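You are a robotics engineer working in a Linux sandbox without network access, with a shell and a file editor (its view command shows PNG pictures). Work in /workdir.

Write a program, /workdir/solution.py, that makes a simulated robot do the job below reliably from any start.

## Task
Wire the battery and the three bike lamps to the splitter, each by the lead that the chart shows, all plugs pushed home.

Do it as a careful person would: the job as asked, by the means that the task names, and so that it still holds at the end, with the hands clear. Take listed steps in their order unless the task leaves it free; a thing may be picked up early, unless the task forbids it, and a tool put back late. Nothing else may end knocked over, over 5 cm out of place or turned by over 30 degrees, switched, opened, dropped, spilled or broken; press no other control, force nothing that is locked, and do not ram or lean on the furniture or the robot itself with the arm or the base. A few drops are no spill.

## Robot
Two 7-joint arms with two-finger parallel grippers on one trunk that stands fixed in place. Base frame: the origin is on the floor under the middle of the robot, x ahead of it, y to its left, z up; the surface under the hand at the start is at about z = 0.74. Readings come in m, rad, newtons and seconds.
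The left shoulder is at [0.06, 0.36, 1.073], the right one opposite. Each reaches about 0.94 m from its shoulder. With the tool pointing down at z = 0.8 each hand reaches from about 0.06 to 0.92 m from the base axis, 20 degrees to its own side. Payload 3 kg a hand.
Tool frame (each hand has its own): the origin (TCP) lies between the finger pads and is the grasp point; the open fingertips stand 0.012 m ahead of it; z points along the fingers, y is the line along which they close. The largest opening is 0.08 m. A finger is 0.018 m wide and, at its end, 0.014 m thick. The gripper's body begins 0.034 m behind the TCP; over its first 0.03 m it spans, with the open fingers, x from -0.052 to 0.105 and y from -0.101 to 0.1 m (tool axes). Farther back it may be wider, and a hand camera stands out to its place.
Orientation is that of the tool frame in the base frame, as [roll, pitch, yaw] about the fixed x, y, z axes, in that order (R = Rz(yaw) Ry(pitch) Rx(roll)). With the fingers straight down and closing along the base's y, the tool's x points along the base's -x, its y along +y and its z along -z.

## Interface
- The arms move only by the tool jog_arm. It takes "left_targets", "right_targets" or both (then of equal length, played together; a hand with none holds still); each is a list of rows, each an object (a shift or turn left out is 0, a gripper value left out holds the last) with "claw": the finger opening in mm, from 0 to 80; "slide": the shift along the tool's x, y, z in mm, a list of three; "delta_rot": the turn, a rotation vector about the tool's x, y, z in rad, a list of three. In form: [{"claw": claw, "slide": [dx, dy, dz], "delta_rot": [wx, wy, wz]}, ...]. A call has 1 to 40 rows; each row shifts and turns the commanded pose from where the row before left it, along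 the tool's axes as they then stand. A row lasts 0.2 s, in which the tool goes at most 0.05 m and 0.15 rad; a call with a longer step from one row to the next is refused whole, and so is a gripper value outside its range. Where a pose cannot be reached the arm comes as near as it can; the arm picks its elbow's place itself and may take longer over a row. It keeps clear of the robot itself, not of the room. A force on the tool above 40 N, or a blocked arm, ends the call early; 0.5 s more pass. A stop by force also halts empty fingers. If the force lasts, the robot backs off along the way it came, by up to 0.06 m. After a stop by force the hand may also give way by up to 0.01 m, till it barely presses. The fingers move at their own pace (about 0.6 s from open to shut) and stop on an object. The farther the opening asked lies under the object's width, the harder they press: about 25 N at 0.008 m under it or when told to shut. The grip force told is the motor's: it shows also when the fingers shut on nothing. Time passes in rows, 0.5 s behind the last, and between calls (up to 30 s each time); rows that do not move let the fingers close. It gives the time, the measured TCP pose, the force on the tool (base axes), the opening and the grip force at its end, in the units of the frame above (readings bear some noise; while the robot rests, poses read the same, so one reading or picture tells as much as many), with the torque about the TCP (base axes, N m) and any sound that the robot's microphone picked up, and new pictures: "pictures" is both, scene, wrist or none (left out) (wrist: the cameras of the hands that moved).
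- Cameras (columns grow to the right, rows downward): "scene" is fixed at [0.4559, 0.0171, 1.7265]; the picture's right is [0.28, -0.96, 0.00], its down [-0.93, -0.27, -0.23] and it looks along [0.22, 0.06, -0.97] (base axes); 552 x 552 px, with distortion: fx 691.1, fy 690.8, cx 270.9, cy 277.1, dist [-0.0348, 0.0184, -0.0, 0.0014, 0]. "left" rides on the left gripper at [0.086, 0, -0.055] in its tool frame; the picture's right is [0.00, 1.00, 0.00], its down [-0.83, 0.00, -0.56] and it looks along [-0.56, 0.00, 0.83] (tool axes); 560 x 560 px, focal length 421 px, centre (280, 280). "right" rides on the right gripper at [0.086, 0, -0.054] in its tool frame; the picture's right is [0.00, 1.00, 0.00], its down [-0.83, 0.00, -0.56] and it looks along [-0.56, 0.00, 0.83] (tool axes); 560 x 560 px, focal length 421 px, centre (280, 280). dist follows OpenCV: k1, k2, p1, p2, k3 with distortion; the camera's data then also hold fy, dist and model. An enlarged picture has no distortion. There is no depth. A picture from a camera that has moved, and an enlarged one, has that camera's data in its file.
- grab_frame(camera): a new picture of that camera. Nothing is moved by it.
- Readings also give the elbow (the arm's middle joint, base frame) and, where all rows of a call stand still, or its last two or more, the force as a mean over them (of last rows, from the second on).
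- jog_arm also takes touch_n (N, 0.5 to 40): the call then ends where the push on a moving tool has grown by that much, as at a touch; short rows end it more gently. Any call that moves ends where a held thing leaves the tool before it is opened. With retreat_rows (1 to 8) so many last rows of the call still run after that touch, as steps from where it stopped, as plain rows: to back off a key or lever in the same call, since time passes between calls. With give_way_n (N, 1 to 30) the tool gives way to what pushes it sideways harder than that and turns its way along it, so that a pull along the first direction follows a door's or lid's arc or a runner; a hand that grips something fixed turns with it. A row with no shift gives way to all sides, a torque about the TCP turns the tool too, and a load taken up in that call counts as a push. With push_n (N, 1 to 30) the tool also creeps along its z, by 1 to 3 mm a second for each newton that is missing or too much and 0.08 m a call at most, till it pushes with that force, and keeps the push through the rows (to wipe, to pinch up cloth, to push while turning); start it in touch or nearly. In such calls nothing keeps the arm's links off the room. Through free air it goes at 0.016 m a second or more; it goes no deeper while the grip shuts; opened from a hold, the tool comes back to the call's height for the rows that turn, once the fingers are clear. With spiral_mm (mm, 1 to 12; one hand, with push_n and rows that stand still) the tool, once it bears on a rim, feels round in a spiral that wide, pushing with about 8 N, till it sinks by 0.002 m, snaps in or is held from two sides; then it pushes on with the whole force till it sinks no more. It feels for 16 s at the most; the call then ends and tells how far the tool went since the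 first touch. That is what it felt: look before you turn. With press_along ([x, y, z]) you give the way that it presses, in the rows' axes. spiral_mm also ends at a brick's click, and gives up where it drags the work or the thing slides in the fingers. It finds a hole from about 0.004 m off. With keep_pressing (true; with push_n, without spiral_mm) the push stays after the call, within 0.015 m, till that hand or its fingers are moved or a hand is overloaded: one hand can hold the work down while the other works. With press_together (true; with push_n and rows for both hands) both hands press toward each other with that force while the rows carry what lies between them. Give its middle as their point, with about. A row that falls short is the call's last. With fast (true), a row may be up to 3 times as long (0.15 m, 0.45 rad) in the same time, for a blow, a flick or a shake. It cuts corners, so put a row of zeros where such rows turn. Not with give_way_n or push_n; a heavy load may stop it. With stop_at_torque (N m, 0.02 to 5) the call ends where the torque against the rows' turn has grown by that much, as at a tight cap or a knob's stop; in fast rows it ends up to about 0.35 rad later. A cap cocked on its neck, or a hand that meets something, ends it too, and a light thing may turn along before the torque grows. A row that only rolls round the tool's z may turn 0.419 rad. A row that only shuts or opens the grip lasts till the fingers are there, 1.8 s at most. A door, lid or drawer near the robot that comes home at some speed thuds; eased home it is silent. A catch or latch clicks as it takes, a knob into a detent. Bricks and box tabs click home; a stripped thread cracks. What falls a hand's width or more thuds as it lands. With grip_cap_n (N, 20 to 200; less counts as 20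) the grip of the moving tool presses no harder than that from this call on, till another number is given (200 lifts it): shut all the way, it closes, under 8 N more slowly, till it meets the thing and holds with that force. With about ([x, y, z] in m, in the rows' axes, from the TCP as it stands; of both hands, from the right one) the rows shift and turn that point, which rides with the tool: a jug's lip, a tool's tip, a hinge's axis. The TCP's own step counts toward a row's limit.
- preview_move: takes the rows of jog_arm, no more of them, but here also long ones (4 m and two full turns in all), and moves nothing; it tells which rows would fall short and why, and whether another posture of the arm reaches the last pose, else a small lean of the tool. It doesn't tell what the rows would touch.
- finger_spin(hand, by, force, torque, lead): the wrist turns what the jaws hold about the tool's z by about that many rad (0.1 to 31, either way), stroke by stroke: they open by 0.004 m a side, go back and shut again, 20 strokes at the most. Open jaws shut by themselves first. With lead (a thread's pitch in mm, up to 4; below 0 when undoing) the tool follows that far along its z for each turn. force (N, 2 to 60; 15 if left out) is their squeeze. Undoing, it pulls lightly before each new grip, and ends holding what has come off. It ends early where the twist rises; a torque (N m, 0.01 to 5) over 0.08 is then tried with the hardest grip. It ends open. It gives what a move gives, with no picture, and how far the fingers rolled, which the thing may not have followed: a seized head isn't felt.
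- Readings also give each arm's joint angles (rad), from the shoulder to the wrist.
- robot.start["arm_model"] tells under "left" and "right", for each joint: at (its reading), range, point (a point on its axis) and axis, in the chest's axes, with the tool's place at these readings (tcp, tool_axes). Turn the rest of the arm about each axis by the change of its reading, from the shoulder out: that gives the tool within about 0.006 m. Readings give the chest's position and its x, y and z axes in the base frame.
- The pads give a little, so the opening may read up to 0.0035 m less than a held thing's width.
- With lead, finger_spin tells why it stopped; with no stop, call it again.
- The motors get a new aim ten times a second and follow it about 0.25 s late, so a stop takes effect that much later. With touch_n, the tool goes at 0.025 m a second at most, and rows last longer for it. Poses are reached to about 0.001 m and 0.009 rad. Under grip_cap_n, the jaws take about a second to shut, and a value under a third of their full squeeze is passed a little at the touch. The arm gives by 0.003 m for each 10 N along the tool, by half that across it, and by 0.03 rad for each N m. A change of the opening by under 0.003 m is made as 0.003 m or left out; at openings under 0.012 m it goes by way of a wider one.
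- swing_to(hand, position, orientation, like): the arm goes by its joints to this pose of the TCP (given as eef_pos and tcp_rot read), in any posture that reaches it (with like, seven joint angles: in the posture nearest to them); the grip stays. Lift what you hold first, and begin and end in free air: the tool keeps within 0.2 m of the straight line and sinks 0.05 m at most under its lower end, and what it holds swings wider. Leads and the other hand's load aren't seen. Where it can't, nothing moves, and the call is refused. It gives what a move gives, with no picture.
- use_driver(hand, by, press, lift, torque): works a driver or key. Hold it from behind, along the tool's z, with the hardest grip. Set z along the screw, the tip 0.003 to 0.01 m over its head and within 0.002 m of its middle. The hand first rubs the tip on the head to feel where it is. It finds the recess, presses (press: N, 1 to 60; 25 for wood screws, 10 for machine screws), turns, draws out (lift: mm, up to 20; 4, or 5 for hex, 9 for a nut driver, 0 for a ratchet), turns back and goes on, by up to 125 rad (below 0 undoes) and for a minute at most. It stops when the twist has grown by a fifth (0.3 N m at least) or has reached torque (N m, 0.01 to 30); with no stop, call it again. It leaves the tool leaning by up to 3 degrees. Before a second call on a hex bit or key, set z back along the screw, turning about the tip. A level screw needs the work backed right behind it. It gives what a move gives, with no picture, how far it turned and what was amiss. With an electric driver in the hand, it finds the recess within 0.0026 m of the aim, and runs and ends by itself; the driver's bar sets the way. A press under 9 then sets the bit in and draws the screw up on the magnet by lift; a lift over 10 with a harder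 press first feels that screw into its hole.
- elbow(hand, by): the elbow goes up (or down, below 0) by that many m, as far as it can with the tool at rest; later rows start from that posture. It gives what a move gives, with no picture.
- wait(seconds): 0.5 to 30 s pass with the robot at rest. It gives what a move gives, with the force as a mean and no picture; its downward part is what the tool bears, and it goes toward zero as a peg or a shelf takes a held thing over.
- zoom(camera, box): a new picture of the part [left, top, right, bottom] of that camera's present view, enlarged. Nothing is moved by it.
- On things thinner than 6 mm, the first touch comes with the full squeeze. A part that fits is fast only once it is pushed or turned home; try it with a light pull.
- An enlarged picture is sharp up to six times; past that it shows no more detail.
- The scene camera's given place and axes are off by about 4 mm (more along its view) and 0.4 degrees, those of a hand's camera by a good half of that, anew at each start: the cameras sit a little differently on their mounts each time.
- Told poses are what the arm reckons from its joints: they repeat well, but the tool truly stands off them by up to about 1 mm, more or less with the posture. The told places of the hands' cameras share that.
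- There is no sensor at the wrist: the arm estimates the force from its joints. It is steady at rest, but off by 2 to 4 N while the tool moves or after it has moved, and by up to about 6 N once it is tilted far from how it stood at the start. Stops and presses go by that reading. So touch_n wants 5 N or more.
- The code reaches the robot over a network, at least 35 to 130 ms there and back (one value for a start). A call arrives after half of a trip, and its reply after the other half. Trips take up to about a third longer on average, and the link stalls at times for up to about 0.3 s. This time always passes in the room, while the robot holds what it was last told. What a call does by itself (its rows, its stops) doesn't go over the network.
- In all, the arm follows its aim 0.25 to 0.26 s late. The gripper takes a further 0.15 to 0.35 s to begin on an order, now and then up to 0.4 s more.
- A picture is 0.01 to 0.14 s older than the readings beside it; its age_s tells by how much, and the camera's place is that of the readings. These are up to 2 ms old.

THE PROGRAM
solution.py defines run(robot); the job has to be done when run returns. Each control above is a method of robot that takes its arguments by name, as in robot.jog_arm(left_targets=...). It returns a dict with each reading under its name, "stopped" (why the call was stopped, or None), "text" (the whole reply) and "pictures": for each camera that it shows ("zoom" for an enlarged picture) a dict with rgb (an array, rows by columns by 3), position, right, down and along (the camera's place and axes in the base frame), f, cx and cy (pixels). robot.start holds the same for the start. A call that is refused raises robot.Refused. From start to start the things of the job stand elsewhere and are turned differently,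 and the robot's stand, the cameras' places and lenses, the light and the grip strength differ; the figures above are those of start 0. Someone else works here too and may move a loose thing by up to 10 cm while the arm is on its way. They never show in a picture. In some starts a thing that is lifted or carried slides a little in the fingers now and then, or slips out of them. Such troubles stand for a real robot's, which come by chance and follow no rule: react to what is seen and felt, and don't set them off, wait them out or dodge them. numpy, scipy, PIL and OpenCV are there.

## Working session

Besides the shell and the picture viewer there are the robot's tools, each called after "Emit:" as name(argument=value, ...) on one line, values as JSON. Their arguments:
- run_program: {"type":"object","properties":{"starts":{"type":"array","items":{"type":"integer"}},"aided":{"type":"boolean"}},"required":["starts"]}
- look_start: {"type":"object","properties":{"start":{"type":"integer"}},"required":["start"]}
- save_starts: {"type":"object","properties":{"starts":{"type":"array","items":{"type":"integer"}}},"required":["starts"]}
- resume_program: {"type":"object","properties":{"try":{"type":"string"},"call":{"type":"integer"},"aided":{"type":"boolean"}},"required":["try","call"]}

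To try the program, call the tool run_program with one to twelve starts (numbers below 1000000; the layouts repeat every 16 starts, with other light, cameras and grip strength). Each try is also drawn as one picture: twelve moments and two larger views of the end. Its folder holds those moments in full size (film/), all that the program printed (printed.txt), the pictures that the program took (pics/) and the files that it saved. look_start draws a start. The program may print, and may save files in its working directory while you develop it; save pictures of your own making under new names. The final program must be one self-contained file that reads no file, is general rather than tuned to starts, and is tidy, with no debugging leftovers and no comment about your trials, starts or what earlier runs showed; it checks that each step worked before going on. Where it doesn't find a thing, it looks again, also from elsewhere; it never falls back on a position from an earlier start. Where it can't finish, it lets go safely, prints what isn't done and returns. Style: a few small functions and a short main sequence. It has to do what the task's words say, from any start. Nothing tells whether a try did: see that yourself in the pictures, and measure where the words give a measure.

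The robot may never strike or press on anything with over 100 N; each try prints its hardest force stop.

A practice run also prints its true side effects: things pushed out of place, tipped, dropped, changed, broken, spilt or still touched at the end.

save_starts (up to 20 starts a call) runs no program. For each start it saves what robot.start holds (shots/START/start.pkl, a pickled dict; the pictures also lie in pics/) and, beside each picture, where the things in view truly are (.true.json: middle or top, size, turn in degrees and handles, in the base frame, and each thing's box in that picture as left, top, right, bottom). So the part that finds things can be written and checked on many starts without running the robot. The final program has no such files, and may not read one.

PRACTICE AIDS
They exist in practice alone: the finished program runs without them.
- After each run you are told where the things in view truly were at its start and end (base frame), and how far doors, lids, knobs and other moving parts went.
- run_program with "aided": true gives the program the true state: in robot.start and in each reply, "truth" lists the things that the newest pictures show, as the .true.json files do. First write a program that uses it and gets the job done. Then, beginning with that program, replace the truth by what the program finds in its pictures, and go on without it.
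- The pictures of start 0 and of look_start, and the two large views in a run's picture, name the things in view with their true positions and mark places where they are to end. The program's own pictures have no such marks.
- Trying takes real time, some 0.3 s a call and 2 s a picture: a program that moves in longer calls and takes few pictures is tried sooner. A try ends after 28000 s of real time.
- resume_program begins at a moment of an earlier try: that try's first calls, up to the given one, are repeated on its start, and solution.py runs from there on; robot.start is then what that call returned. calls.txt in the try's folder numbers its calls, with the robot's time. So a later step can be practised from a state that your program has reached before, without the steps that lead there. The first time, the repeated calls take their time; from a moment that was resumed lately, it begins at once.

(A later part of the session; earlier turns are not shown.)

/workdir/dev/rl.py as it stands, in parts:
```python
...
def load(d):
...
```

Emit:
run_program(starts=[92,93,94,95,96,97,100,101,102,103,104,105])

```text
start 92: the program ran to its end; ended at 641 s after 275 calls; force stops 0; side effects: none; picture: runs/041_start92/film.png
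truly, at the start (base frame, m): blue lead middle [0.63, -0.103, 0.743]; blue plug middle [0.615, 0.098, 0.746], turned 4.0 degrees; blue plug middle [0.645, -0.305, 0.746], turned -176.0 degrees; red lead middle [0.595, 0.029, 0.743]; red plug middle [0.589, 0.23, 0.746], turned 2.0 degrees; red plug middle [0.603, -0.173, 0.746], turned -178.0 degrees; white lead middle [0.562, -0.084, 0.743]; white plug middle [0.56, 0.117, 0.746], turned 1.0 degrees; white plug middle [0.565, -0.286, 0.746], turned -179.0 degrees; yellow lead middle [0.481, -0.052, 0.743]; yellow plug middle [0.51, 0.148, 0.746], turned -9.0 degrees; yellow plug middle [0.451, -0.251, 0.746], turned 171.0 degrees; pedal platform middle [0.677, 0.36, 0.81], turned -90.0 degrees; spindle nut middle [0.594, 0.39, 0.763], turned -90.0 degrees; wiring chart middle [0.863, 0.04, 0.873], turned -87.0 degrees; orange t-shirt middle [0.577, -0.678, 0.742], its own corners (two of the hem, then the upper outer ends) [[0.809, -0.844, 0.742], [0.809, -0.511, 0.742], [0.462, -0.425, 0.743], [0.462, -0.93, 0.743]], the middle of its top edge [0.374, -0.678, 0.742], 100% lying open
truly, at the end (base frame, m): blue lead middle [0.544, -0.158, 0.762]; blue plug middle [0.649, -0.127, 0.782], turned -90.0 degrees; blue plug middle [0.649, -0.203, 0.782], turned -90.0 degrees; red lead middle [0.554, 0.045, 0.76]; red plug middle [0.649, 0.142, 0.782], turned -90.0 degrees; red plug middle [0.649, -0.051, 0.782], turned -89.0 degrees; white lead middle [0.552, -0.186, 0.767]; white plug middle [0.649, -0.089, 0.782], turned -90.0 degrees; white plug middle [0.649, -0.282, 0.782], turned -90.0 degrees; yellow lead middle [0.545, 0.016, 0.762]; yellow plug middle [0.649, 0.058, 0.782], turned -90.0 degrees; yellow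 plug middle [0.649, -0.013, 0.782], turned -90.0 degrees; pedal platform middle [0.677, 0.36, 0.81], turned -90.0 degrees; wiring chart middle [0.863, 0.04, 0.873], turned -87.0 degrees
All eight plugs are home.

start 93: the program ran to its end; ended at 613 s after 269 calls; force stops 0; side effects: none; picture: runs/041_start93/film.png
truly, at the start (base frame, m): blue lead middle [0.642, -0.083, 0.743]; blue plug middle [0.635, 0.119, 0.746], turned 2.0 degrees; blue plug middle [0.649, -0.285, 0.746], turned -179.0 degrees; red lead middle [0.575, 0.016, 0.743]; red plug middle [0.576, 0.218, 0.746], turned 0.0 degrees; red plug middle [0.574, -0.185, 0.746], turned 180.0 degrees; white lead middle [0.555, -0.062, 0.743]; white plug middle [0.555, 0.14, 0.746], turned 0.0 degrees; white plug middle [0.556, -0.264, 0.746], turned -180.0 degrees; yellow lead middle [0.516, 0.043, 0.743]; yellow plug middle [0.534, 0.244, 0.746], turned -5.0 degrees; yellow plug middle [0.497, -0.158, 0.746], turned 175.0 degrees; pedal platform middle [0.677, 0.41, 0.81], turned -90.0 degrees; spindle nut middle [0.594, 0.44, 0.763], turned -90.0 degrees; wiring chart middle [0.882, 0.064, 0.873], turned -91.0 degrees
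truly, at the end (base frame, m): blue lead middle [0.544, -0.11, 0.763]; blue plug middle [0.649, -0.077, 0.782], turned -90.0 degrees; blue plug middle [0.649, -0.153, 0.782], turned -90.0 degrees; red lead middle [0.553, 0.096, 0.76]; red plug middle [0.649, 0.192, 0.782], turned -90.0 degrees; red plug middle [0.649, -0.001, 0.782], turned -90.0 degrees; white lead middle [0.552, -0.136, 0.77]; white plug middle [0.649, -0.039, 0.782], turned -90.0 degrees; white plug middle [0.649, -0.232, 0.782], turned -89.0 degrees; yellow lead middle [0.545, 0.064, 0.762]; yellow plug middle [0.649, 0.108, 0.782], turned -90.0 degrees; yellow plug middle [0.649, 0.037, 0.782], turned -90.0 degrees; pedal platform middle [0.677, 0.41, 0.81], turned -90.0 degrees; wiring chart middle [0.882, 0.064, 0.873], turned -91.0 degrees
All eight plugs are home.

start 94: the program ran to its end; ended at 627 s after 281 calls; force stops 0; side effects: none; picture: runs/041_start94/film.png
truly, at the start (base frame, m): blue lead middle [0.588, -0.06, 0.743]; blue plug middle [0.581, 0.141, 0.746], turned 2.0 degrees; blue plug middle [0.595, -0.262, 0.746], turned -178.0 degrees; red lead middle [0.547, 0.058, 0.743]; red plug middle [0.552, 0.26, 0.746], turned -1.0 degrees; red plug middle [0.544, -0.144, 0.746], turned 179.0 degrees; white lead middle [0.468, -0.07, 0.744]; white plug middle [0.499, 0.13, 0.746], turned -4.0 degrees; white plug middle [0.45, -0.269, 0.746], turned -179.0 degrees; yellow lead middle [0.489, -0.083, 0.743]; yellow plug middle [0.441, 0.112, 0.746], turned 9.0 degrees; yellow plug middle [0.525, -0.282, 0.746], turned -175.0 degrees; pedal platform middle [0.627, 0.41, 0.81], turned -90.0 degrees; wiring chart middle [0.808, -0.047, 0.873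], turned -97.0 degrees
truly, at the end (base frame, m): blue lead middle [0.494, -0.106, 0.763]; blue plug middle [0.599, -0.077, 0.782], turned -90.0 degrees; blue plug middle [0.599, -0.153, 0.782], turned -90.0 degrees; red lead middle [0.503, 0.094, 0.76]; red plug middle [0.599, 0.192, 0.782], turned -90.0 degrees; red plug middle [0.599, -0.001, 0.782], turned -90.0 degrees; white lead middle [0.502, -0.135, 0.768]; white plug middle [0.599, -0.039, 0.782], turned -90.0 degrees; white plug middle [0.599, -0.232, 0.782], turned -90.0 degrees; yellow lead middle [0.495, 0.065, 0.762]; yellow plug middle [0.599, 0.108, 0.782], turned -90.0 degrees; yellow plug middle [0.599, 0.037, 0.782], turned -90.0 degrees; pedal platform middle [0.627, 0.41, 0.81], turned -90.0 degrees; wiring chart middle [0.808, -0.047, 0.873], turned -97.0 degrees
All eight plugs are home.

start 95: the program ran to its end; ended at 574 s after 255 calls; force stops 0; side effects: none; picture: runs/041_start95/film.png
truly, at the start (base frame, m): blue lead middle [0.602, -0.127, 0.743]; blue plug middle [0.605, 0.075, 0.746], turned -1.0 degrees; blue plug middle [0.598, -0.328, 0.746], turned 179.0 degrees; red lead middle [0.564, -0.015, 0.743]; red plug middle [0.56, 0.187, 0.746], turned 3.0 degrees; red plug middle [0.568, -0.217, 0.746], turned -179.0 degrees; white lead middle [0.542, -0.127, 0.743]; white plug middle [0.53, 0.074, 0.746], turned 10.0 degrees; white plug middle [0.536, -0.328, 0.746], turned 178.0 degrees; yellow lead middle [0.488, -0.112, 0.743]; yellow plug middle [0.507, 0.089, 0.746], turned -5.0 degrees; yellow plug middle [0.469, -0.313, 0.746], turned 175.0 degrees; pedal platform middle [0.677, 0.36, 0.81], turned -90.0 degrees; wiring chart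 middle [0.844, -0.133, 0.873], turned -92.0 degrees; spindle nut middle [0.594, 0.39, 0.763], turned -90.0 degrees
truly, at the end (base frame, m): blue lead middle [0.544, -0.159, 0.762]; blue plug middle [0.649, -0.127, 0.782], turned -90.0 degrees; blue plug middle [0.649, -0.203, 0.782], turned -90.0 degrees; red lead middle [0.553, 0.047, 0.76]; red plug middle [0.649, 0.142, 0.782], turned -90.0 degrees; red plug middle [0.649, -0.051, 0.782], turned -90.0 degrees; white lead middle [0.552, -0.185, 0.767]; white plug middle [0.649, -0.089, 0.782], turned -90.0 degrees; white plug middle [0.649, -0.282, 0.782], turned -90.0 degrees; yellow lead middle [0.545, 0.014, 0.762]; yellow plug middle [0.649, 0.058, 0.782], turned -90.0 degrees; yellow plug middle [0.649, -0.013, 0.782], turned -90.0 degrees; pedal platform middle [0.677, 0.36, 0.81], turned -90.0 degrees; wiring chart middle [0.844, -0.133, 0.873], turned -92.0 degrees; spindle nut middle [0.594, 0.39, 0.763], turned -90.0 degrees
All eight plugs are home.

start 96: the program ran to its end; ended at 653 s after 284 calls; force stops 0; side effects: none; picture: runs/041_start96/film.png
truly, at the start (base frame, m): blue lead middle [0.719, 0.016, 0.743]; blue plug middle [0.731, 0.218, 0.746], turned -3.0 degrees; blue plug middle [0.708, -0.185, 0.746], turned 177.0 degrees; red lead middle [0.698, 0.173, 0.743]; red plug middle [0.704, 0.37, 0.746], turned -16.0 degrees; red plug middle [0.707, -0.026, 0.746], turned 175.0 degrees; white lead middle [0.677, 0.084, 0.744]; white plug middle [0.742, 0.272, 0.746], turned -31.0 degrees; white plug middle [0.659, -0.114, 0.746], turned -178.0 degrees; yellow lead middle [0.612, 0.077, 0.743]; yellow plug middle [0.611, 0.279, 0.746], turned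 0.0 degrees; yellow plug middle [0.612, -0.125, 0.746], turned -180.0 degrees; pedal platform middle [0.777, 0.51, 0.81], turned -90.0 degrees; spindle nut middle [0.694, 0.54, 0.763], turned -90.0 degrees
truly, at the end (base frame, m): blue lead middle [0.657, -0.038, 0.76]; blue plug middle [0.749, 0.023, 0.782], turned -90.0 degrees; blue plug middle [0.749, -0.053, 0.782], turned -90.0 degrees; red lead middle [0.687, 0.155, 0.77]; red plug middle [0.749, 0.292, 0.782], turned 90.0 degrees; red plug middle [0.749, 0.099, 0.782], turned 90.0 degrees; white lead middle [0.663, -0.013, 0.763]; white plug middle [0.749, 0.061, 0.782], turned -90.0 degrees; white plug middle [0.749, -0.132, 0.782], turned -90.0 degrees; yellow lead middle [0.644, 0.165, 0.763]; yellow plug middle [0.749, 0.208, 0.782], turned -90.0 degrees; yellow plug middle [0.749, 0.137, 0.782], turned -90.0 degrees; pedal platform middle [0.777, 0.51, 0.81], turned -90.0 degrees; wiring chart middle [0.948, 0.034, 0.873], turned -96.0 degrees
All eight plugs are home.

start 97: the program ran to its end; ended at 623 s after 273 calls; force stops 0; side effects: none; picture: runs/041_start97/film.png
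truly, at the start (base frame, m): blue lead middle [0.642, 0.003, 0.743]; blue plug middle [0.64, 0.205, 0.746], turned 0.0 degrees; blue plug middle [0.643, -0.199, 0.746], turned -180.0 degrees; red lead middle [0.597, 0.072, 0.743]; red plug middle [0.607, 0.273, 0.746], turned -2.0 degrees; red plug middle [0.59, -0.13, 0.746], turned 179.0 degrees; white lead middle [0.572, -0.029, 0.743]; white plug middle [0.547, 0.171, 0.746], turned 7.0 degrees; white plug middle [0.598, -0.229, 0.746], turned -172.0 degrees; yellow lead middle [0.477, 0.007, 0.743]; yellow plug middle [0.477, 0.209, 0.746], turned 0.0 degrees; yellow plug middle [0.476, -0.194, 0.746], turned 180.0 degrees; pedal platform middle [0.677, 0.46, 0.81], turned -90.0 degrees; spindle nut middle [0.594, 0.49, 0.763], turned -90.0 degrees
truly, at the end (base frame, m): blue lead middle [0.544, -0.057, 0.763]; blue plug middle [0.649, -0.027, 0.782], turned -90.0 degrees; blue plug middle [0.649, -0.103, 0.782], turned -90.0 degrees; red lead middle [0.554, 0.146, 0.76]; red plug middle [0.649, 0.242, 0.782], turned -90.0 degrees; red plug middle [0.649, 0.049, 0.782], turned -90.0 degrees; white lead middle [0.552, -0.086, 0.767]; white plug middle [0.649, 0.011, 0.782], turned -90.0 degrees; white plug middle [0.649, -0.182, 0.782], turned -90.0 degrees; yellow lead middle [0.545, 0.115, 0.762]; yellow plug middle [0.649, 0.158, 0.782], turned -90.0 degrees; yellow plug middle [0.649, 0.087, 0.782], turned -90.0 degrees; pedal platform middle [0.677, 0.46, 0.81], turned -90.0 degrees; spindle nut middle [0.594, 0.49, 0.763], turned -90.0 degrees; wiring chart middle [0.856, 0.087, 0.873], turned -88.0 degrees
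All eight plugs are home.

start 100: the program ran to its end; ended at 626 s after 285 calls; force stops 0; side effects: none; picture: runs/041_start100/film.png
truly, at the start (base frame, m): blue lead middle [0.683, -0.102, 0.743]; blue plug middle [0.695, 0.1, 0.746], turned -5.0 degrees; blue plug middle [0.678, -0.303, 0.746], turned 179.0 degrees; red lead middle [0.665, -0.033, 0.743]; red plug middle [0.687, 0.167, 0.746], turned -7.0 degrees; red plug middle [0.645, -0.234, 0.746], turned 174.0 degrees; white lead middle [0.581, -0.008, 0.743]; white plug middle [0.642, 0.184, 0.746], turned -16.0 degrees; white plug middle [0.522, -0.201, 0.746], turned 165.0 degrees; yellow lead middle [0.547, -0.11, 0.744]; yellow plug middle [0.565, 0.09, 0.746], turned -14.0 degrees; yellow plug middle [0.535, -0.312, 0.746], turned 172.0 degrees; pedal platform middle [0.727, 0.36, 0.81], turned -90.0 degrees; spindle nut middle [0.644, 0.39, 0.763], turned -90.0 degrees
truly, at the end (base frame, m): blue lead middle [0.594, -0.16, 0.762]; blue plug middle [0.699, -0.127, 0.782], turned -90.0 degrees; blue plug middle [0.699, -0.203, 0.782], turned -90.0 degrees; red lead middle [0.604, 0.047, 0.76]; red plug middle [0.699, 0.142, 0.782], turned -90.0 degrees; red plug middle [0.699, -0.051, 0.782], turned -90.0 degrees; white lead middle [0.602, -0.186, 0.767]; white plug middle [0.699, -0.089, 0.782], turned -90.0 degrees; white plug middle [0.699, -0.282, 0.782], turned -90.0 degrees; yellow lead middle [0.595, 0.014, 0.762]; yellow plug middle [0.699, 0.058, 0.782], turned -90.0 degrees; yellow plug middle [0.699, -0.013, 0.782], turned -90.0 degrees; pedal platform middle [0.727, 0.36, 0.81], turned -90.0 degrees; wiring chart middle [0.916, -0.136,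 0.873], turned -86.0 degrees
All eight plugs are home.

start 101: the program ran to its end; ended at 614 s after 275 calls; force stops 0; side effects: none; picture: runs/041_start101/film.png
truly, at the start (base frame, m): blue lead middle [0.739, 0.11, 0.743]; blue plug middle [0.732, 0.311, 0.746], turned 2.0 degrees; blue plug middle [0.745, -0.092, 0.746], turned -178.0 degrees; red lead middle [0.708, 0.199, 0.743]; red plug middle [0.714, 0.401, 0.746], turned -1.0 degrees; red plug middle [0.704, -0.003, 0.746], turned 179.0 degrees; white lead middle [0.626, 0.017, 0.743]; white plug middle [0.647, 0.218, 0.746], turned -6.0 degrees; white plug middle [0.605, -0.183, 0.746], turned 173.0 degrees; yellow lead middle [0.609, 0.126, 0.743]; yellow plug middle [0.623, 0.327, 0.746], turned -3.0 degrees; yellow plug middle [0.562, -0.069, 0.746], turned 156.0 degrees; pedal platform middle [0.777, 0.51, 0.81], turned -90.0 degrees; spindle nut middle [0.694, 0.54, 0.763], turned -90.0 degrees
truly, at the end (base frame, m): blue lead middle [0.644, -0.009, 0.762]; blue plug middle [0.749, 0.023, 0.782], turned -90.0 degrees; blue plug middle [0.749, -0.053, 0.782], turned -90.0 degrees; red lead middle [0.653, 0.196, 0.76]; red plug middle [0.749, 0.292, 0.782], turned -90.0 degrees; red plug middle [0.749, 0.099, 0.782], turned -90.0 degrees; white lead middle [0.652, -0.036, 0.768]; white plug middle [0.749, 0.061, 0.782], turned -90.0 degrees; white plug middle [0.749, -0.132, 0.782], turned -90.0 degrees; yellow lead middle [0.645, 0.165, 0.763]; yellow plug middle [0.749, 0.208, 0.782], turned -90.0 degrees; yellow plug middle [0.749, 0.137, 0.783], turned -90.0 degrees; pedal platform middle [0.777, 0.51, 0.81], turned -90.0 degrees; spindle nut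 middle [0.694, 0.54, 0.763], turned -90.0 degrees; wiring chart middle [0.971, 0.072, 0.873], turned -89.0 degrees
All eight plugs are home.

start 102: the program ran to its end; ended at 589 s after 261 calls; force stops 0; side effects: none; picture: runs/041_start102/film.png
truly, at the start (base frame, m): blue lead middle [0.585, 0.01, 0.743]; blue plug middle [0.596, 0.211, 0.746], turned -3.0 degrees; blue plug middle [0.573, -0.192, 0.746], turned 177.0 degrees; red lead middle [0.534, 0.043, 0.743]; red plug middle [0.528, 0.245, 0.746], turned 2.0 degrees; red plug middle [0.54, -0.159, 0.746], turned -178.0 degrees; white lead middle [0.488, -0.068, 0.744]; white plug middle [0.411, 0.11, 0.746], turned 41.0 degrees; white plug middle [0.502, -0.266, 0.746], turned -179.0 degrees; yellow lead middle [0.494, 0.12, 0.743]; yellow plug middle [0.514, 0.321, 0.746], turned -6.0 degrees; yellow plug middle [0.474, -0.081, 0.746], turned 174.0 degrees; pedal platform middle [0.627, 0.41, 0.81], turned -90.0 degrees; wiring chart middle [0.794, -0.006, 0.873], turned -93.0 degrees; spindle nut middle [0.544, 0.44, 0.763], turned -90.0 degrees
truly, at the end (base frame, m): blue lead middle [0.494, -0.105, 0.764]; blue plug middle [0.599, -0.077, 0.782], turned -90.0 degrees; blue plug middle [0.599, -0.153, 0.782], turned -92.0 degrees; red lead middle [0.503, 0.094, 0.761]; red plug middle [0.599, 0.192, 0.782], turned -89.0 degrees; red plug middle [0.599, -0.001, 0.782], turned -90.0 degrees; white lead middle [0.501, -0.136, 0.769]; white plug middle [0.599, -0.039, 0.782], turned -90.0 degrees; white plug middle [0.599, -0.232, 0.782], turned -91.0 degrees; yellow lead middle [0.495, 0.065, 0.762]; yellow plug middle [0.599, 0.108, 0.782], turned -90.0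 degrees; yellow plug middle [0.599, 0.037, 0.782], turned -90.0 degrees; pedal platform middle [0.627, 0.41, 0.81], turned -90.0 degrees; spindle nut middle [0.544, 0.44, 0.763], turned -90.0 degrees; wiring chart middle [0.794, -0.006, 0.873], turned -93.0 degrees
All eight plugs are home.

start 103: the program ran to its end; ended at 664 s after 294 calls; force stops 0; side effects: none; picture: runs/041_start103/film.png
truly, at the start (base frame, m): blue lead middle [0.638, -0.035, 0.743]; blue plug middle [0.638, 0.166, 0.746], turned 0.0 degrees; blue plug middle [0.638, -0.237, 0.746], turned 180.0 degrees; red lead middle [0.55, -0.006, 0.744]; red plug middle [0.559, 0.195, 0.746], turned 6.0 degrees; red plug middle [0.563, -0.203, 0.746], turned -159.0 degrees; white lead middle [0.598, -0.137, 0.743]; white plug middle [0.603, 0.065, 0.746], turned -1.0 degrees; white plug middle [0.594, -0.339, 0.746], turned 180.0 degrees; yellow lead middle [0.569, -0.071, 0.744]; yellow plug middle [0.541, 0.129, 0.746], turned -1.0 degrees; yellow plug middle [0.611, -0.268, 0.747], turned -172.0 degrees; pedal platform middle [0.677, 0.36, 0.81], turned -90.0 degrees; wiring chart middle [0.868, -0.076, 0.873], turned -86.0 degrees
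truly, at the end (base frame, m): blue lead middle [0.544, -0.155, 0.763]; blue plug middle [0.649, -0.127, 0.782], turned -90.0 degrees; blue plug middle [0.649, -0.203, 0.782], turned -90.0 degrees; red lead middle [0.551, 0.044, 0.769]; red plug middle [0.649, 0.142, 0.782], turned 90.0 degrees; red plug middle [0.649, -0.051, 0.782], turned 90.0 degrees; white lead middle [0.552, -0.181, 0.766]; white plug middle [0.649, -0.089, 0.782], turned -90.0 degrees; white plug middle [0.649, -0.282, 0.782], turned -90.0 degrees; yellow lead middle [0.545, 0.014, 0.761]; yellow plug middle [0.649, 0.058, 0.782], turned -90.0 degrees; yellow plug middle [0.649, -0.013, 0.782], turned -90.0 degrees; pedal platform middle [0.677, 0.36, 0.81], turned -90.0 degrees; wiring chart middle [0.868, -0.076, 0.873], turned -86.0 degrees
All eight plugs are home.

start 104: the program ran to its end; ended at 634 s after 281 calls; force stops 0; side effects: none; picture: runs/041_start104/film.png
truly, at the start (base frame, m): blue lead middle [0.581, -0.028, 0.743]; blue plug middle [0.574, 0.174, 0.746], turned 2.0 degrees; blue plug middle [0.587, -0.229, 0.746], turned -178.0 degrees; red lead middle [0.559, -0.118, 0.743]; red plug middle [0.555, 0.084, 0.746], turned 1.0 degrees; red plug middle [0.564, -0.32, 0.746], turned -179.0 degrees; white lead middle [0.513, -0.102, 0.743]; white plug middle [0.512, 0.1, 0.746], turned 1.0 degrees; white plug middle [0.515, -0.304, 0.746], turned -180.0 degrees; yellow lead middle [0.479, 0.049, 0.743]; yellow plug middle [0.494, 0.251, 0.746], turned -4.0 degrees; yellow plug middle [0.463, -0.152, 0.746], turned 176.0 degrees; pedal platform middle [0.627, 0.36, 0.81], turned -90.0 degrees; spindle nut middle [0.544, 0.39, 0.763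], turned -90.0 degrees; wiring chart middle [0.805, -0.103, 0.873], turned -84.0 degrees
truly, at the end (base frame, m): blue lead middle [0.494, -0.159, 0.762]; blue plug middle [0.599, -0.127, 0.782], turned -90.0 degrees; blue plug middle [0.599, -0.203, 0.782], turned -90.0 degrees; red lead middle [0.503, 0.046, 0.76]; red plug middle [0.599, 0.142, 0.782], turned -90.0 degrees; red plug middle [0.599, -0.051, 0.782], turned -90.0 degrees; white lead middle [0.502, -0.185, 0.767]; white plug middle [0.599, -0.089, 0.782], turned -90.0 degrees; white plug middle [0.599, -0.282, 0.782], turned -90.0 degrees; yellow lead middle [0.495, 0.015, 0.761]; yellow plug middle [0.599, 0.058, 0.782], turned -90.0 degrees; yellow plug middle [0.599, -0.013, 0.782], turned -90.0 degrees; pedal platform middle [0.627, 0.36, 0.81], turned -90.0 degrees; wiring chart middle [0.805, -0.103, 0.873], turned -84.0 degrees
All eight plugs are home.

start 105: the program ran to its end; ended at 949 s after 414 calls; force stops 0; side effects: ls yellow lead a on the floor; ls yellow lead b on the floor; picture: runs/041_start105/film.png
truly, at the start (base frame, m): blue lead middle [0.584, -0.057, 0.743]; blue plug middle [0.566, 0.143, 0.747], turned 17.0 degrees; blue plug middle [0.581, -0.258, 0.746], turned -178.0 degrees; red lead middle [0.575, 0.049, 0.744]; red plug middle [0.583, 0.25, 0.746], turned 0.0 degrees; red plug middle [0.548, -0.15, 0.746], turned 166.0 degrees; white lead middle [0.495, -0.089, 0.743]; white plug middle [0.527, 0.11, 0.746], turned -15.0 degrees; white plug middle [0.478, -0.29, 0.746], turned 175.0 degrees; yellow lead middle [0.488, 0.03, 0.743]; yellow plug middle [0.52, 0.229, 0.747], turned -9.0 degrees; yellow plug middle [0.457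, -0.17, 0.747], turned 171.0 degrees; pedal platform middle [0.627, 0.41, 0.81], turned -90.0 degrees; spindle nut middle [0.544, 0.44, 0.763], turned -90.0 degrees
truly, at the end (base frame, m): blue lead middle [0.495, -0.12, 0.765]; blue plug middle [0.599, -0.077, 0.782], turned 90.0 degrees; blue plug middle [0.599, -0.153, 0.782], turned 90.0 degrees; red lead middle [0.562, 0.131, 0.769]; red plug middle [0.599, 0.192, 0.782], turned -89.0 degrees; red plug middle [0.599, -0.001, 0.782], turned 90.0 degrees; white lead middle [0.502, -0.135, 0.767]; white plug middle [0.599, -0.039, 0.782], turned -90.0 degrees; white plug middle [0.599, -0.232, 0.782], turned -90.0 degrees; yellow lead middle [0.295, -0.276, 0.003]; yellow plug middle [0.257, -0.467, 0.007], turned 149.0 degrees; yellow plug middle [0.252, -0.085, 0.007], turned 22.0 degrees; pedal platform middle [0.627, 0.41, 0.81], turned -90.0 degrees; spindle nut middle [0.544, 0.44, 0.763], turned -90.0 degrees
Not plugged in: tail lamp, TAIL
```

View /workdir/runs/041_start105/film.png

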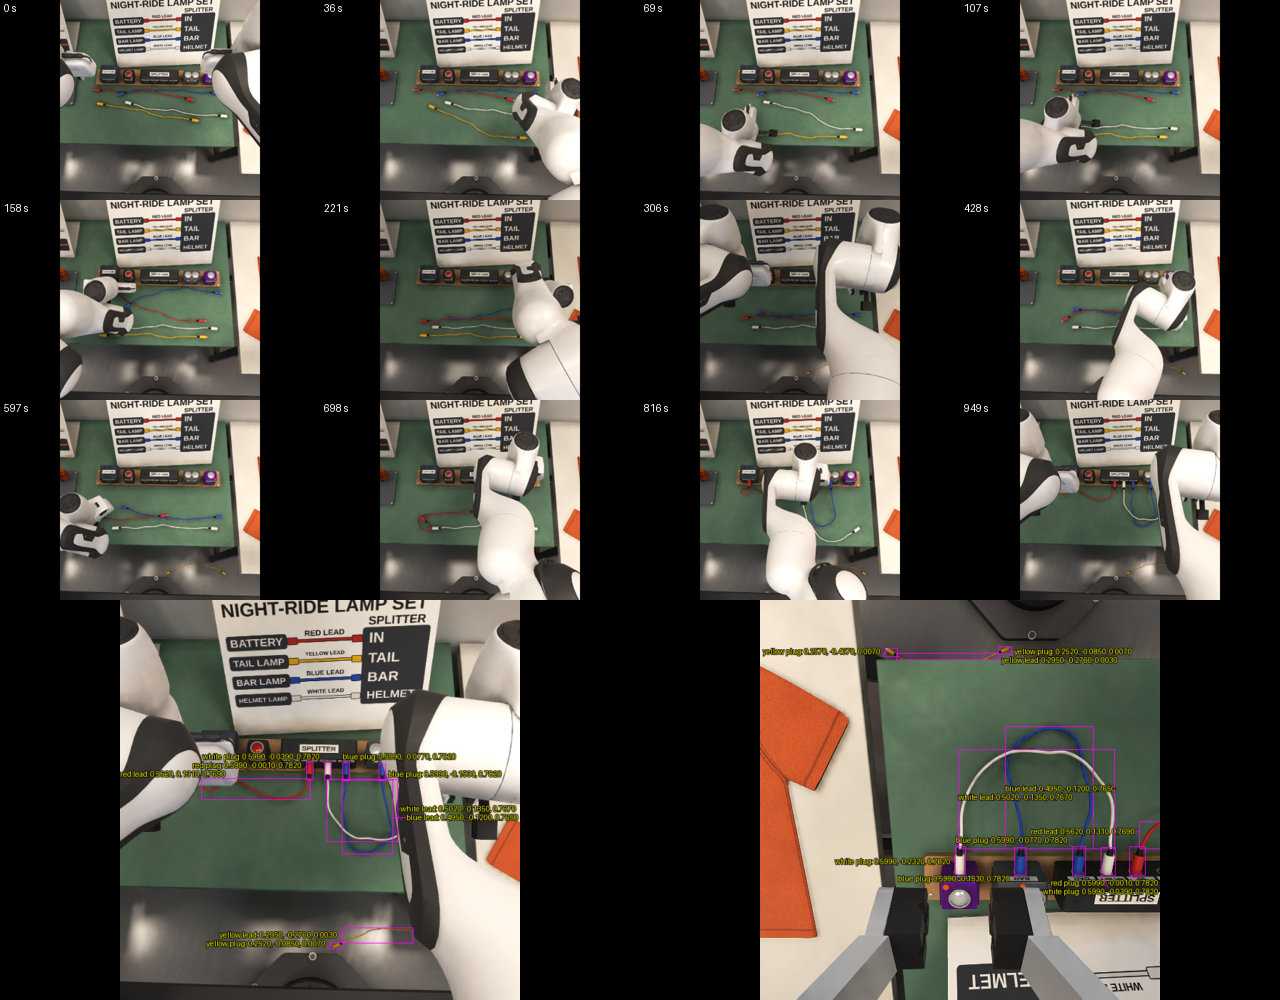

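```bash
cd /workdir && cat runs/041_start105/printed.txt; ls runs/041_start105/pics | grep png | tr '\n' ' '; cat dev/surveys.py; cat dev/mont.py; cat dev/sum.sh; cat dev/rl.py
```

```text
Not plugged in: tail lamp, TAIL
000_left.png 000_right.png 000_scene.png 001_left.png 001_right.png 002_left.png 002_right.png 003_left.png 003_right.png 005_left.png 005_right.png 018_left.png 018_right.png 020_left.png 020_right.png 031_left.png 031_right.png 045_left.png 045_right.png 054_left.png 054_right.png 056_left.png 056_right.png 066_left.png 066_right.png 073_left.png 073_right.png 075_left.png 075_right.png 085_left.png 085_right.png 092_left.png 092_right.png 093_left.png 093_right.png 103_left.png 103_right.png 104_left.png 104_right.png 116_left.png 116_right.png 117_left.png 117_right.png 123_left.png 123_right.png 125_left.png 125_right.png 136_left.png 136_right.png 138_left.png 138_right.png 139_left.png 139_right.png 148_left.png 148_right.png 149_left.png 149_right.png 150_left.png 150_right.png 159_left.png 159_right.png 161_left.png 161_right.png 173_left.png 173_right.png 174_left.png 174_right.png 175_left.png 175_right.png 184_left.png 184_right.png 185_left.png 185_right.png 196_left.png 196_right.png 197_left.png 197_right.png 203_left.png 203_right.png 204_left.png 204_right.png 205_left.png 205_right.png 215_left.png 215_right.png 216_left.png 216_right.png 227_left.png 227_right.png 228_left.png 228_right.png 229_left.png 229_right.png 239_left.png 239_right.png 240_left.png 240_right.png 251_left.png 251_right.png 252_left.png 252_right.png 263_left.png 263_right.png 264_left.png 264_right.png 265_left.png 265_right.png 275_left.png 275_right.png 276_left.png 276_right.png 287_left.png 287_right.png 288_left.png 288_right.png 290_left.png 290_right.png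 301_left.png 301_right.png 302_left.png 302_right.png 309_left.png 309_right.png 310_left.png 310_right.png 311_left.png 311_right.png 316_right.png 326_left.png 326_right.png 327_left.png 327_right.png 328_left.png 328_right.png 332_right.png 342_left.png 342_right.png 343_left.png 343_right.png 344_left.png 344_right.png 348_right.png 357_left.png 357_right.png 358_left.png 358_right.png 369_left.png 369_right.png 370_left.png 370_right.png 371_left.png 371_right.png 376_left.png 386_left.png 386_right.png 387_left.png 387_right.png 388_left.png 388_right.png 392_right.png 402_left.png 402_right.png 403_left.png 403_right.png 404_left.png 404_right.png 408_right.png 417_left.png 417_right.png 418_left.png 418_right.png 469_left.png 469_right.png 470_left.png 470_right.png # montage of the survey pictures (both hands, stitched) of a run without logs: run from to step
import sys,glob,json,os,cv2,numpy as np
d=sys.argv[1]; out=[]
fs=sorted(glob.glob(d+'/pics/*_left.json'),key=lambda f:int(os.path.basename(f).split('_')[0]))
for f in fs:
    n=int(os.path.basename(f).split('_')[0]); r=f.replace('_left','_right')
    if n<3 or not os.path.exists(r): continue
    a,b=json.load(open(f)),json.load(open(r))
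    if min(a['position'][2],b['position'][2])<1.0 or abs(a['position'][0]-b['position'][0])>0.01 or a['position'][1]-b['position'][1]>0.39: continue
    ims=[cv2.imread(x[:-5]+'.png')[::-1,::-1] for x in (f,r)]
    im=np.hstack([ims[0][150:,140:500],ims[1][150:,60:450]]); im=cv2.resize(im,None,fx=0.55,fy=0.55,interpolation=cv2.INTER_AREA)
    out.append((n,im))
print(len(out),[n for n,_ in out])
a,b=int(sys.argv[2]),int(sys.argv[3]); sel=[]
for k,(n,im) in list(enumerate(out))[a:b]:
    cv2.putText(im,f'{k}',(4,16),0,0.55,(255,255,255),2); sel.append(cv2.copyMakeBorder(im,1,1,1,1,0))
while len(sel)%4: sel.append(sel[0]*0)
cv2.imwrite('/tmp/m.png',np.vstack([np.hstack(sel[i:i+4]) for i in range(0,len(sel),4)]))
import sys,cv2,numpy as np,os
def mont(files,out,cols=3,size=560,flip=True,crop=None):
    ims=[]
    for f in files:
        im=cv2.imread(f) if isinstance(f,str) else f
        if isinstance(f,str) and flip and 'scene' not in f and 'film' not in f and 'map' not in f: im=im[::-1,::-1]
        if crop: im=im[crop[1]:crop[3],crop[0]:crop[2]]
        im=cv2.resize(im,(size,int(size*im.shape[0]/im.shape[1])),interpolation=cv2.INTER_AREA if size<im.shape[1] else cv2.INTER_CUBIC)
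        if isinstance(f,str): cv2.putText(im,os.path.basename(f)[:-4],(5,im.shape[0]-8),0,0.6,(0,255,255),2)
        ims.append(im)
    H=max(i.shape[0] for i in ims)
    ims=[np.vstack([i,np.zeros((H-i.shape[0],size,3),np.uint8)]) for i in ims]
    while len(ims)%cols: ims.append(np.zeros_like(ims[0]))
    cv2.imwrite(out,np.vstack([np.hstack(ims[i:i+cols]) for i in range(0,len(ims),cols)]))
if __name__=='__main__':
    mont(sys.argv[4:],sys.argv[1],int(sys.argv[2]),int(sys.argv[3]))
#!/bin/bash
for d in "$@"; do echo "== $d $(grep -o 'move [a-z_]*' $d/notes.txt | sort | uniq -c | awk '{printf "%s:%s ", $3,$1}')"; grep -E 'trouble|look again|cover|\?\)|Traceback|pushed 30|pushed.*False' $d/notes.txt | cut -c1-170; done
# load runs offline
import pickle,glob,json,os,cv2,numpy as np
def load(d):
    D=pickle.load(open(d+'/log.pkl','rb'))
    idx={}
    for f in glob.glob(d+'/pics/*.json'):
        if 'true' in f: continue
        j=json.load(open(f)); cam=f.split('_')[-1][:-5]
        if 'position' in j: idx.setdefault(cam,[]).append((int(os.path.basename(f).split('_')[0]),np.array(j['position']),f[:-5]+'.png'))
    for cam in idx: idx[cam].sort(key=lambda e:e[0])
    ptr={c:1 if c!='zoom' else 0 for c in idx}
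    for n,kw,r in D['log']:
        for cam,p in (r.get('pictures') or {}).items():
            if cam not in idx: continue
            k=ptr[cam]
            while k<len(idx[cam]) and np.linalg.norm(idx[cam][k][1]-p['position'])>3e-4: k+=1
            if k<len(idx[cam]): p['file']=idx[cam][k][2]; ptr[cam]=k+1
    return D
def pic(p):
    q=dict(p); q['rgb']=cv2.imread(p['file'])[...,::-1].copy(); return q
```

```bash
cd /workdir && sed -n 84,140p runs/041_start105/calls.txt | tr '\n' ';'; cd runs/041_start105/pics; python ../../../dev/mont.py /tmp/m.png 5 300 085_right.png 092_right.png 093_right.png 103_right.png 104_right.png 116_right.png 117_right.png 123_right.png 125_right.png 136_right.png 103_left.png 116_left.png 123_left.png 125_left.png 136_left.png; for n in 085 092 093 103 104 116 117 123 125 136 138; do python - <<EOF
import json,numpy as np
for h in ('left','right'):
    j=json.load(open('${n}_'+h+'.json')); print('$n',h[0],np.round(j['position'],3),np.round(j['right'],2),end='   ')
print()
EOF
done
```

```text
84 210.1 s jog_arm;85 211.3 s jog_arm;86 212.5 s jog_arm;87 215.5 s jog_arm;88 217.1 s jog_arm;89 221.2 s jog_arm;90 225.5 s jog_arm;91 226.3 s jog_arm;92 229.9 s jog_arm;93 233.0 s jog_arm;94 235.5 s jog_arm;95 239.9 s jog_arm;96 240.9 s jog_arm;97 244.6 s jog_arm;98 245.3 s jog_arm;99 246.5 s jog_arm;100 250.5 s jog_arm;101 253.7 s jog_arm;102 254.7 s jog_arm;103 255.9 s jog_arm;104 258.9 s jog_arm;105 261.2 s jog_arm;106 267.7 s jog_arm;107 268.8 s jog_arm;108 272.0 s jog_arm;109 273.2 s jog_arm;110 276.1 s jog_arm;111 279.3 s jog_arm;112 280.5 s jog_arm;113 281.7 s jog_arm;114 284.7 s jog_arm;115 286.3 s jog_arm;116 290.9 s jog_arm;117 291.9 s jog_arm;118 295.1 s jog_arm;119 296.1 s jog_arm;120 297.9 s jog_arm;121 300.9 s jog_arm;122 302.1 s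 jog_arm;123 303.2 s jog_arm;124 306.3 s jog_arm;125 308.9 s jog_arm;126 313.4 s swing_to;127 316.9 s jog_arm;128 317.9 s jog_arm;129 321.6 s jog_arm;130 322.3 s jog_arm;131 323.3 s jog_arm;132 327.3 s jog_arm;133 330.5 s jog_arm;134 331.7 s jog_arm;135 332.9 s jog_arm;136 335.9 s jog_arm;137 337.6 s jog_arm;138 342.4 s jog_arm;139 343.5 s jog_arm;140 346.7 s jog_arm;085 l [0.419 0.16  1.099] [-0.01  1.   -0.01]   085 r [ 0.418 -0.2    1.101] [ 0.  1. -0.]   
092 l [0.421 0.16  1.099] [ 0.  1. -0.]   092 r [ 0.416 -0.201  1.099] [-0.  1. -0.]   
093 l [0.308 0.48  1.095] [0.   1.   0.01]   093 r [0.512 0.103 0.859] [-0.94 -0.33  0.  ]   
103 l [0.42  0.161 1.101] [ 0.    1.   -0.01]   103 r [ 0.417 -0.2    1.1  ] [0.01 1.   0.01]   
104 l [0.389 0.19  1.129] [0. 1. 0.]   104 r [ 0.388 -0.231  1.129] [-0.01  1.   -0.  ]   
116 l [0.421 0.159 1.101] [0. 1. 0.]   116 r [ 0.418 -0.2    1.1  ] [ 0.  1. -0.]   
117 l [0.389 0.189 1.129] [0. 1. 0.]   117 r [ 0.388 -0.231  1.13 ] [-0.  1.  0.]   
123 l [0.418 0.161 1.1  ] [-0.  1.  0.]   123 r [ 0.418 -0.198  1.1  ] [ 0.    1.   -0.01]   
125 l [0.39  0.189 1.129] [0.01 1.   0.  ]   125 r [ 0.388 -0.232  1.13 ] [0. 1. 0.]   
136 l [0.42  0.159 1.101] [0. 1. 0.]   136 r [ 0.417 -0.2    1.1  ] [0. 1. 0.]   
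138 l [0.389 0.19  1.13 ] [-0.  1.  0.]   138 r [ 0.388 -0.23   1.129] [-0.  1. -0.]   
```

View /tmp/m.png

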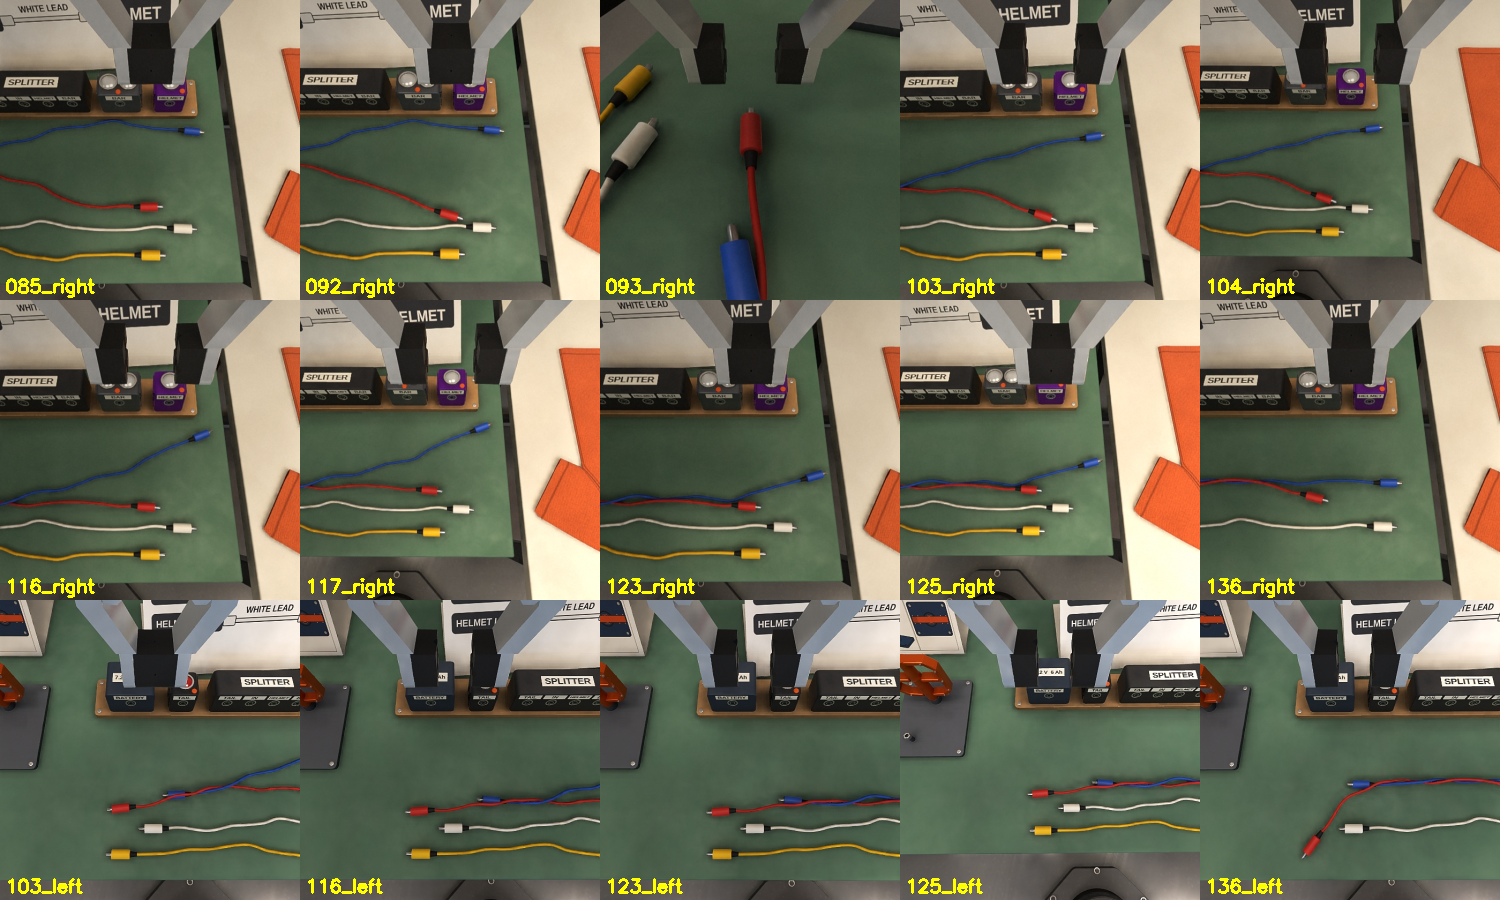

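```bash
cd /workdir && cat runs/041_start105/pics/125_left.json; echo; for f in runs/041_start105/pics/{085,092,093,103,104,116,117,123,125,136,138,139}_left.json; do python -c "
import json,sys;j=json.load(open('$f'));print('$f'[-13:],{k:v for k,v in j.items() if k not in ('position','right','down','along','f','cx','cy')})"; done; ls -la --time-style=full-iso runs/041_start105/film; head -5 runs/041_start105/calls.txt
```

```text
{"position": [0.3899, 0.1889, 1.129], "right": [0.0069, 1.0, 0.0011], "down": [0.9455, -0.0069, 0.3255], "along": [0.3255, -0.0011, -0.9455], "f": 420.7, "cx": 280.0, "cy": 280.0, "age_s": 0.017}
085_left.json {'age_s': 0.019}
092_left.json {'age_s': 0.026}
093_left.json {'age_s': 0.024}
103_left.json {'age_s': 0.044}
104_left.json {'age_s': 0.022}
116_left.json {'age_s': 0.032}
117_left.json {'age_s': 0.023}
123_left.json {'age_s': 0.027}
125_left.json {'age_s': 0.017}
136_left.json {'age_s': 0.03}
138_left.json {'age_s': 0.021}
139_left.json {'age_s': 0.047}
total 2184
drwxr-xr-x 2 agent agent   4096 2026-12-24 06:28:52.244083796 +0000 .
drwxr-xr-x 4 agent agent   4096 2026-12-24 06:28:52.284083798 +0000 ..
-rw-r--r-- 1 agent agent 187522 1970-01-01 00:00:00.000000000 +0000 00_0s.png
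-rw-r--r-- 1 agent agent 185514 1970-01-01 00:00:00.000000000 +0000 01_36s.png
-rw-r--r-- 1 agent agent 190712 1970-01-01 00:00:00.000000000 +0000 02_69s.png
-rw-r--r-- 1 agent agent 189345 1970-01-01 00:00:00.000000000 +0000 03_107s.png
-rw-r--r-- 1 agent agent 191745 1970-01-01 00:00:00.000000000 +0000 04_158s.png
-rw-r--r-- 1 agent agent 172491 1970-01-01 00:00:00.000000000 +0000 05_221s.png
-rw-r--r-- 1 agent agent 168487 1970-01-01 00:00:00.000000000 +0000 06_306s.png
-rw-r--r-- 1 agent agent 184824 1970-01-01 00:00:00.000000000 +0000 07_428s.png
-rw-r--r-- 1 agent agent 189266 1970-01-01 00:00:00.000000000 +0000 08_597s.png
-rw-r--r-- 1 agent agent 178219 1970-01-01 00:00:00.000000000 +0000 09_698s.png
-rw-r--r-- 1 agent agent 183203 1970-01-01 00:00:00.000000000 +0000 10_816s.png
-rw-r--r-- 1 agent agent 180007 1970-01-01 00:00:00.000000000 +0000 11_949s.png
1 1.5 s jog_arm
2 4.4 s jog_arm
3 6.3 s jog_arm
4 13.2 s jog_arm
5 14.3 s jog_arm
```

```bash
cd /workdir && python dev/mont.py /tmp/m.png 2 552 runs/041_start105/film/05_*.png runs/041_start105/film/06_*.png
```

```text
(no output)
```

View /tmp/m.png

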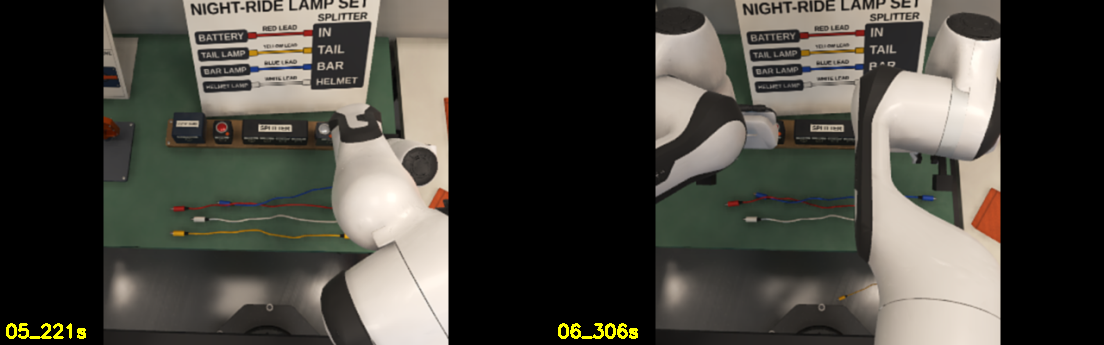

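```bash
cd /workdir && cat > dev/peek.py <<'EOF'
import cv2, numpy as np
def run(robot):
    s = robot.start
    for h in ('left', 'right'):
        print(h, s[h + '_eef_pos'], s[h + '_tcp_rot'], s[h + '_finger_gap'], s[h + '_joint angles'], s[h + '_elbow'], s[h + '_force'])
    for c in ('scene', 'left', 'right'):
        cv2.imwrite(f'peek_{c}.png', robot.grab_frame(camera=c)['pictures'][c]['rgb'][..., ::-1])
EOF
cp dev/peek.py solution.py
```

```text
(no output)
```

Emit:
resume_program(try="041_start105", call=95)

```text
start 105: the program ran to its end; ended at 240 s after 3 calls; force stops 0; side effects: none; picture: runs/042_start105/film.png
truly, at the start (base frame, m): blue lead middle [0.584, -0.057, 0.743]; blue plug middle [0.566, 0.143, 0.747], turned 17.0 degrees; blue plug middle [0.581, -0.258, 0.746], turned -178.0 degrees; red lead middle [0.575, 0.049, 0.744]; red plug middle [0.583, 0.25, 0.746], turned 0.0 degrees; red plug middle [0.548, -0.15, 0.746], turned 166.0 degrees; white lead middle [0.495, -0.089, 0.743]; white plug middle [0.527, 0.11, 0.746], turned -15.0 degrees; white plug middle [0.478, -0.29, 0.746], turned 175.0 degrees; yellow lead middle [0.488, 0.03, 0.743]; yellow plug middle [0.52, 0.229, 0.747], turned -9.0 degrees; yellow plug middle [0.457, -0.17, 0.747], turned 171.0 degrees; pedal platform middle [0.627, 0.41, 0.81], turned -90.0 degrees; spindle nut middle [0.544, 0.44, 0.763], turned -90.0 degrees
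truly, at the end (base frame, m): blue lead middle [0.468, -0.102, 0.746]; blue plug middle [0.461, 0.098, 0.747], turned 175.0 degrees; blue plug middle [0.499, -0.3, 0.746], turned 16.0 degrees; red lead middle [0.457, 0.007, 0.748]; red plug middle [0.445, 0.208, 0.747], turned -176.0 degrees; red plug middle [0.454, -0.195, 0.747], turned -5.0 degrees; white lead middle [0.425, -0.045, 0.743]; white plug middle [0.421, 0.156, 0.747], turned 0.0 degrees; white plug middle [0.424, -0.247, 0.747], turned 178.0 degrees; yellow lead middle [0.39, 0.001, 0.743]; yellow plug middle [0.386, 0.203, 0.747], turned 0.0 degrees; yellow plug middle [0.389, -0.2, 0.747], turned 179.0 degrees; wiring chart middle [0.801, -0.035, 0.873], turned -86.0 degrees; orange t-shirt middle [0.527, -0.628, 0.742], its own corners (two of the hem, then the upper outer ends) [[0.759, -0.794, 0.742], [0.759, -0.461, 0.742], [0.412, -0.375, 0.743], [0.412, -0.88, 0.743]], the middle of its top edge [0.324, -0.628, 0.742], 100% lying open; pedal platform middle [0.627, 0.41, 0.81], turned -90.0 degrees
left [0.4595, 0.0125, 0.8049] [-3.142, 0.0, -1.49] 0.0115 [1.403, 0.545, -0.632, 2.246, 0.644, 0.534, 1.922] [0.145, 0.151, 1.3088] [-1.4, 0.4, 0.5]
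right [0.3912, -0.5198, 1.0403] [-3.136, 0.0, 3.136] 0.0 [-1.084, -0.637, 0.613, 2.66, 0.398, 1.058, -0.768] [0.039, -0.2199, 1.367] [0.2, -0.4, 0.6]
```

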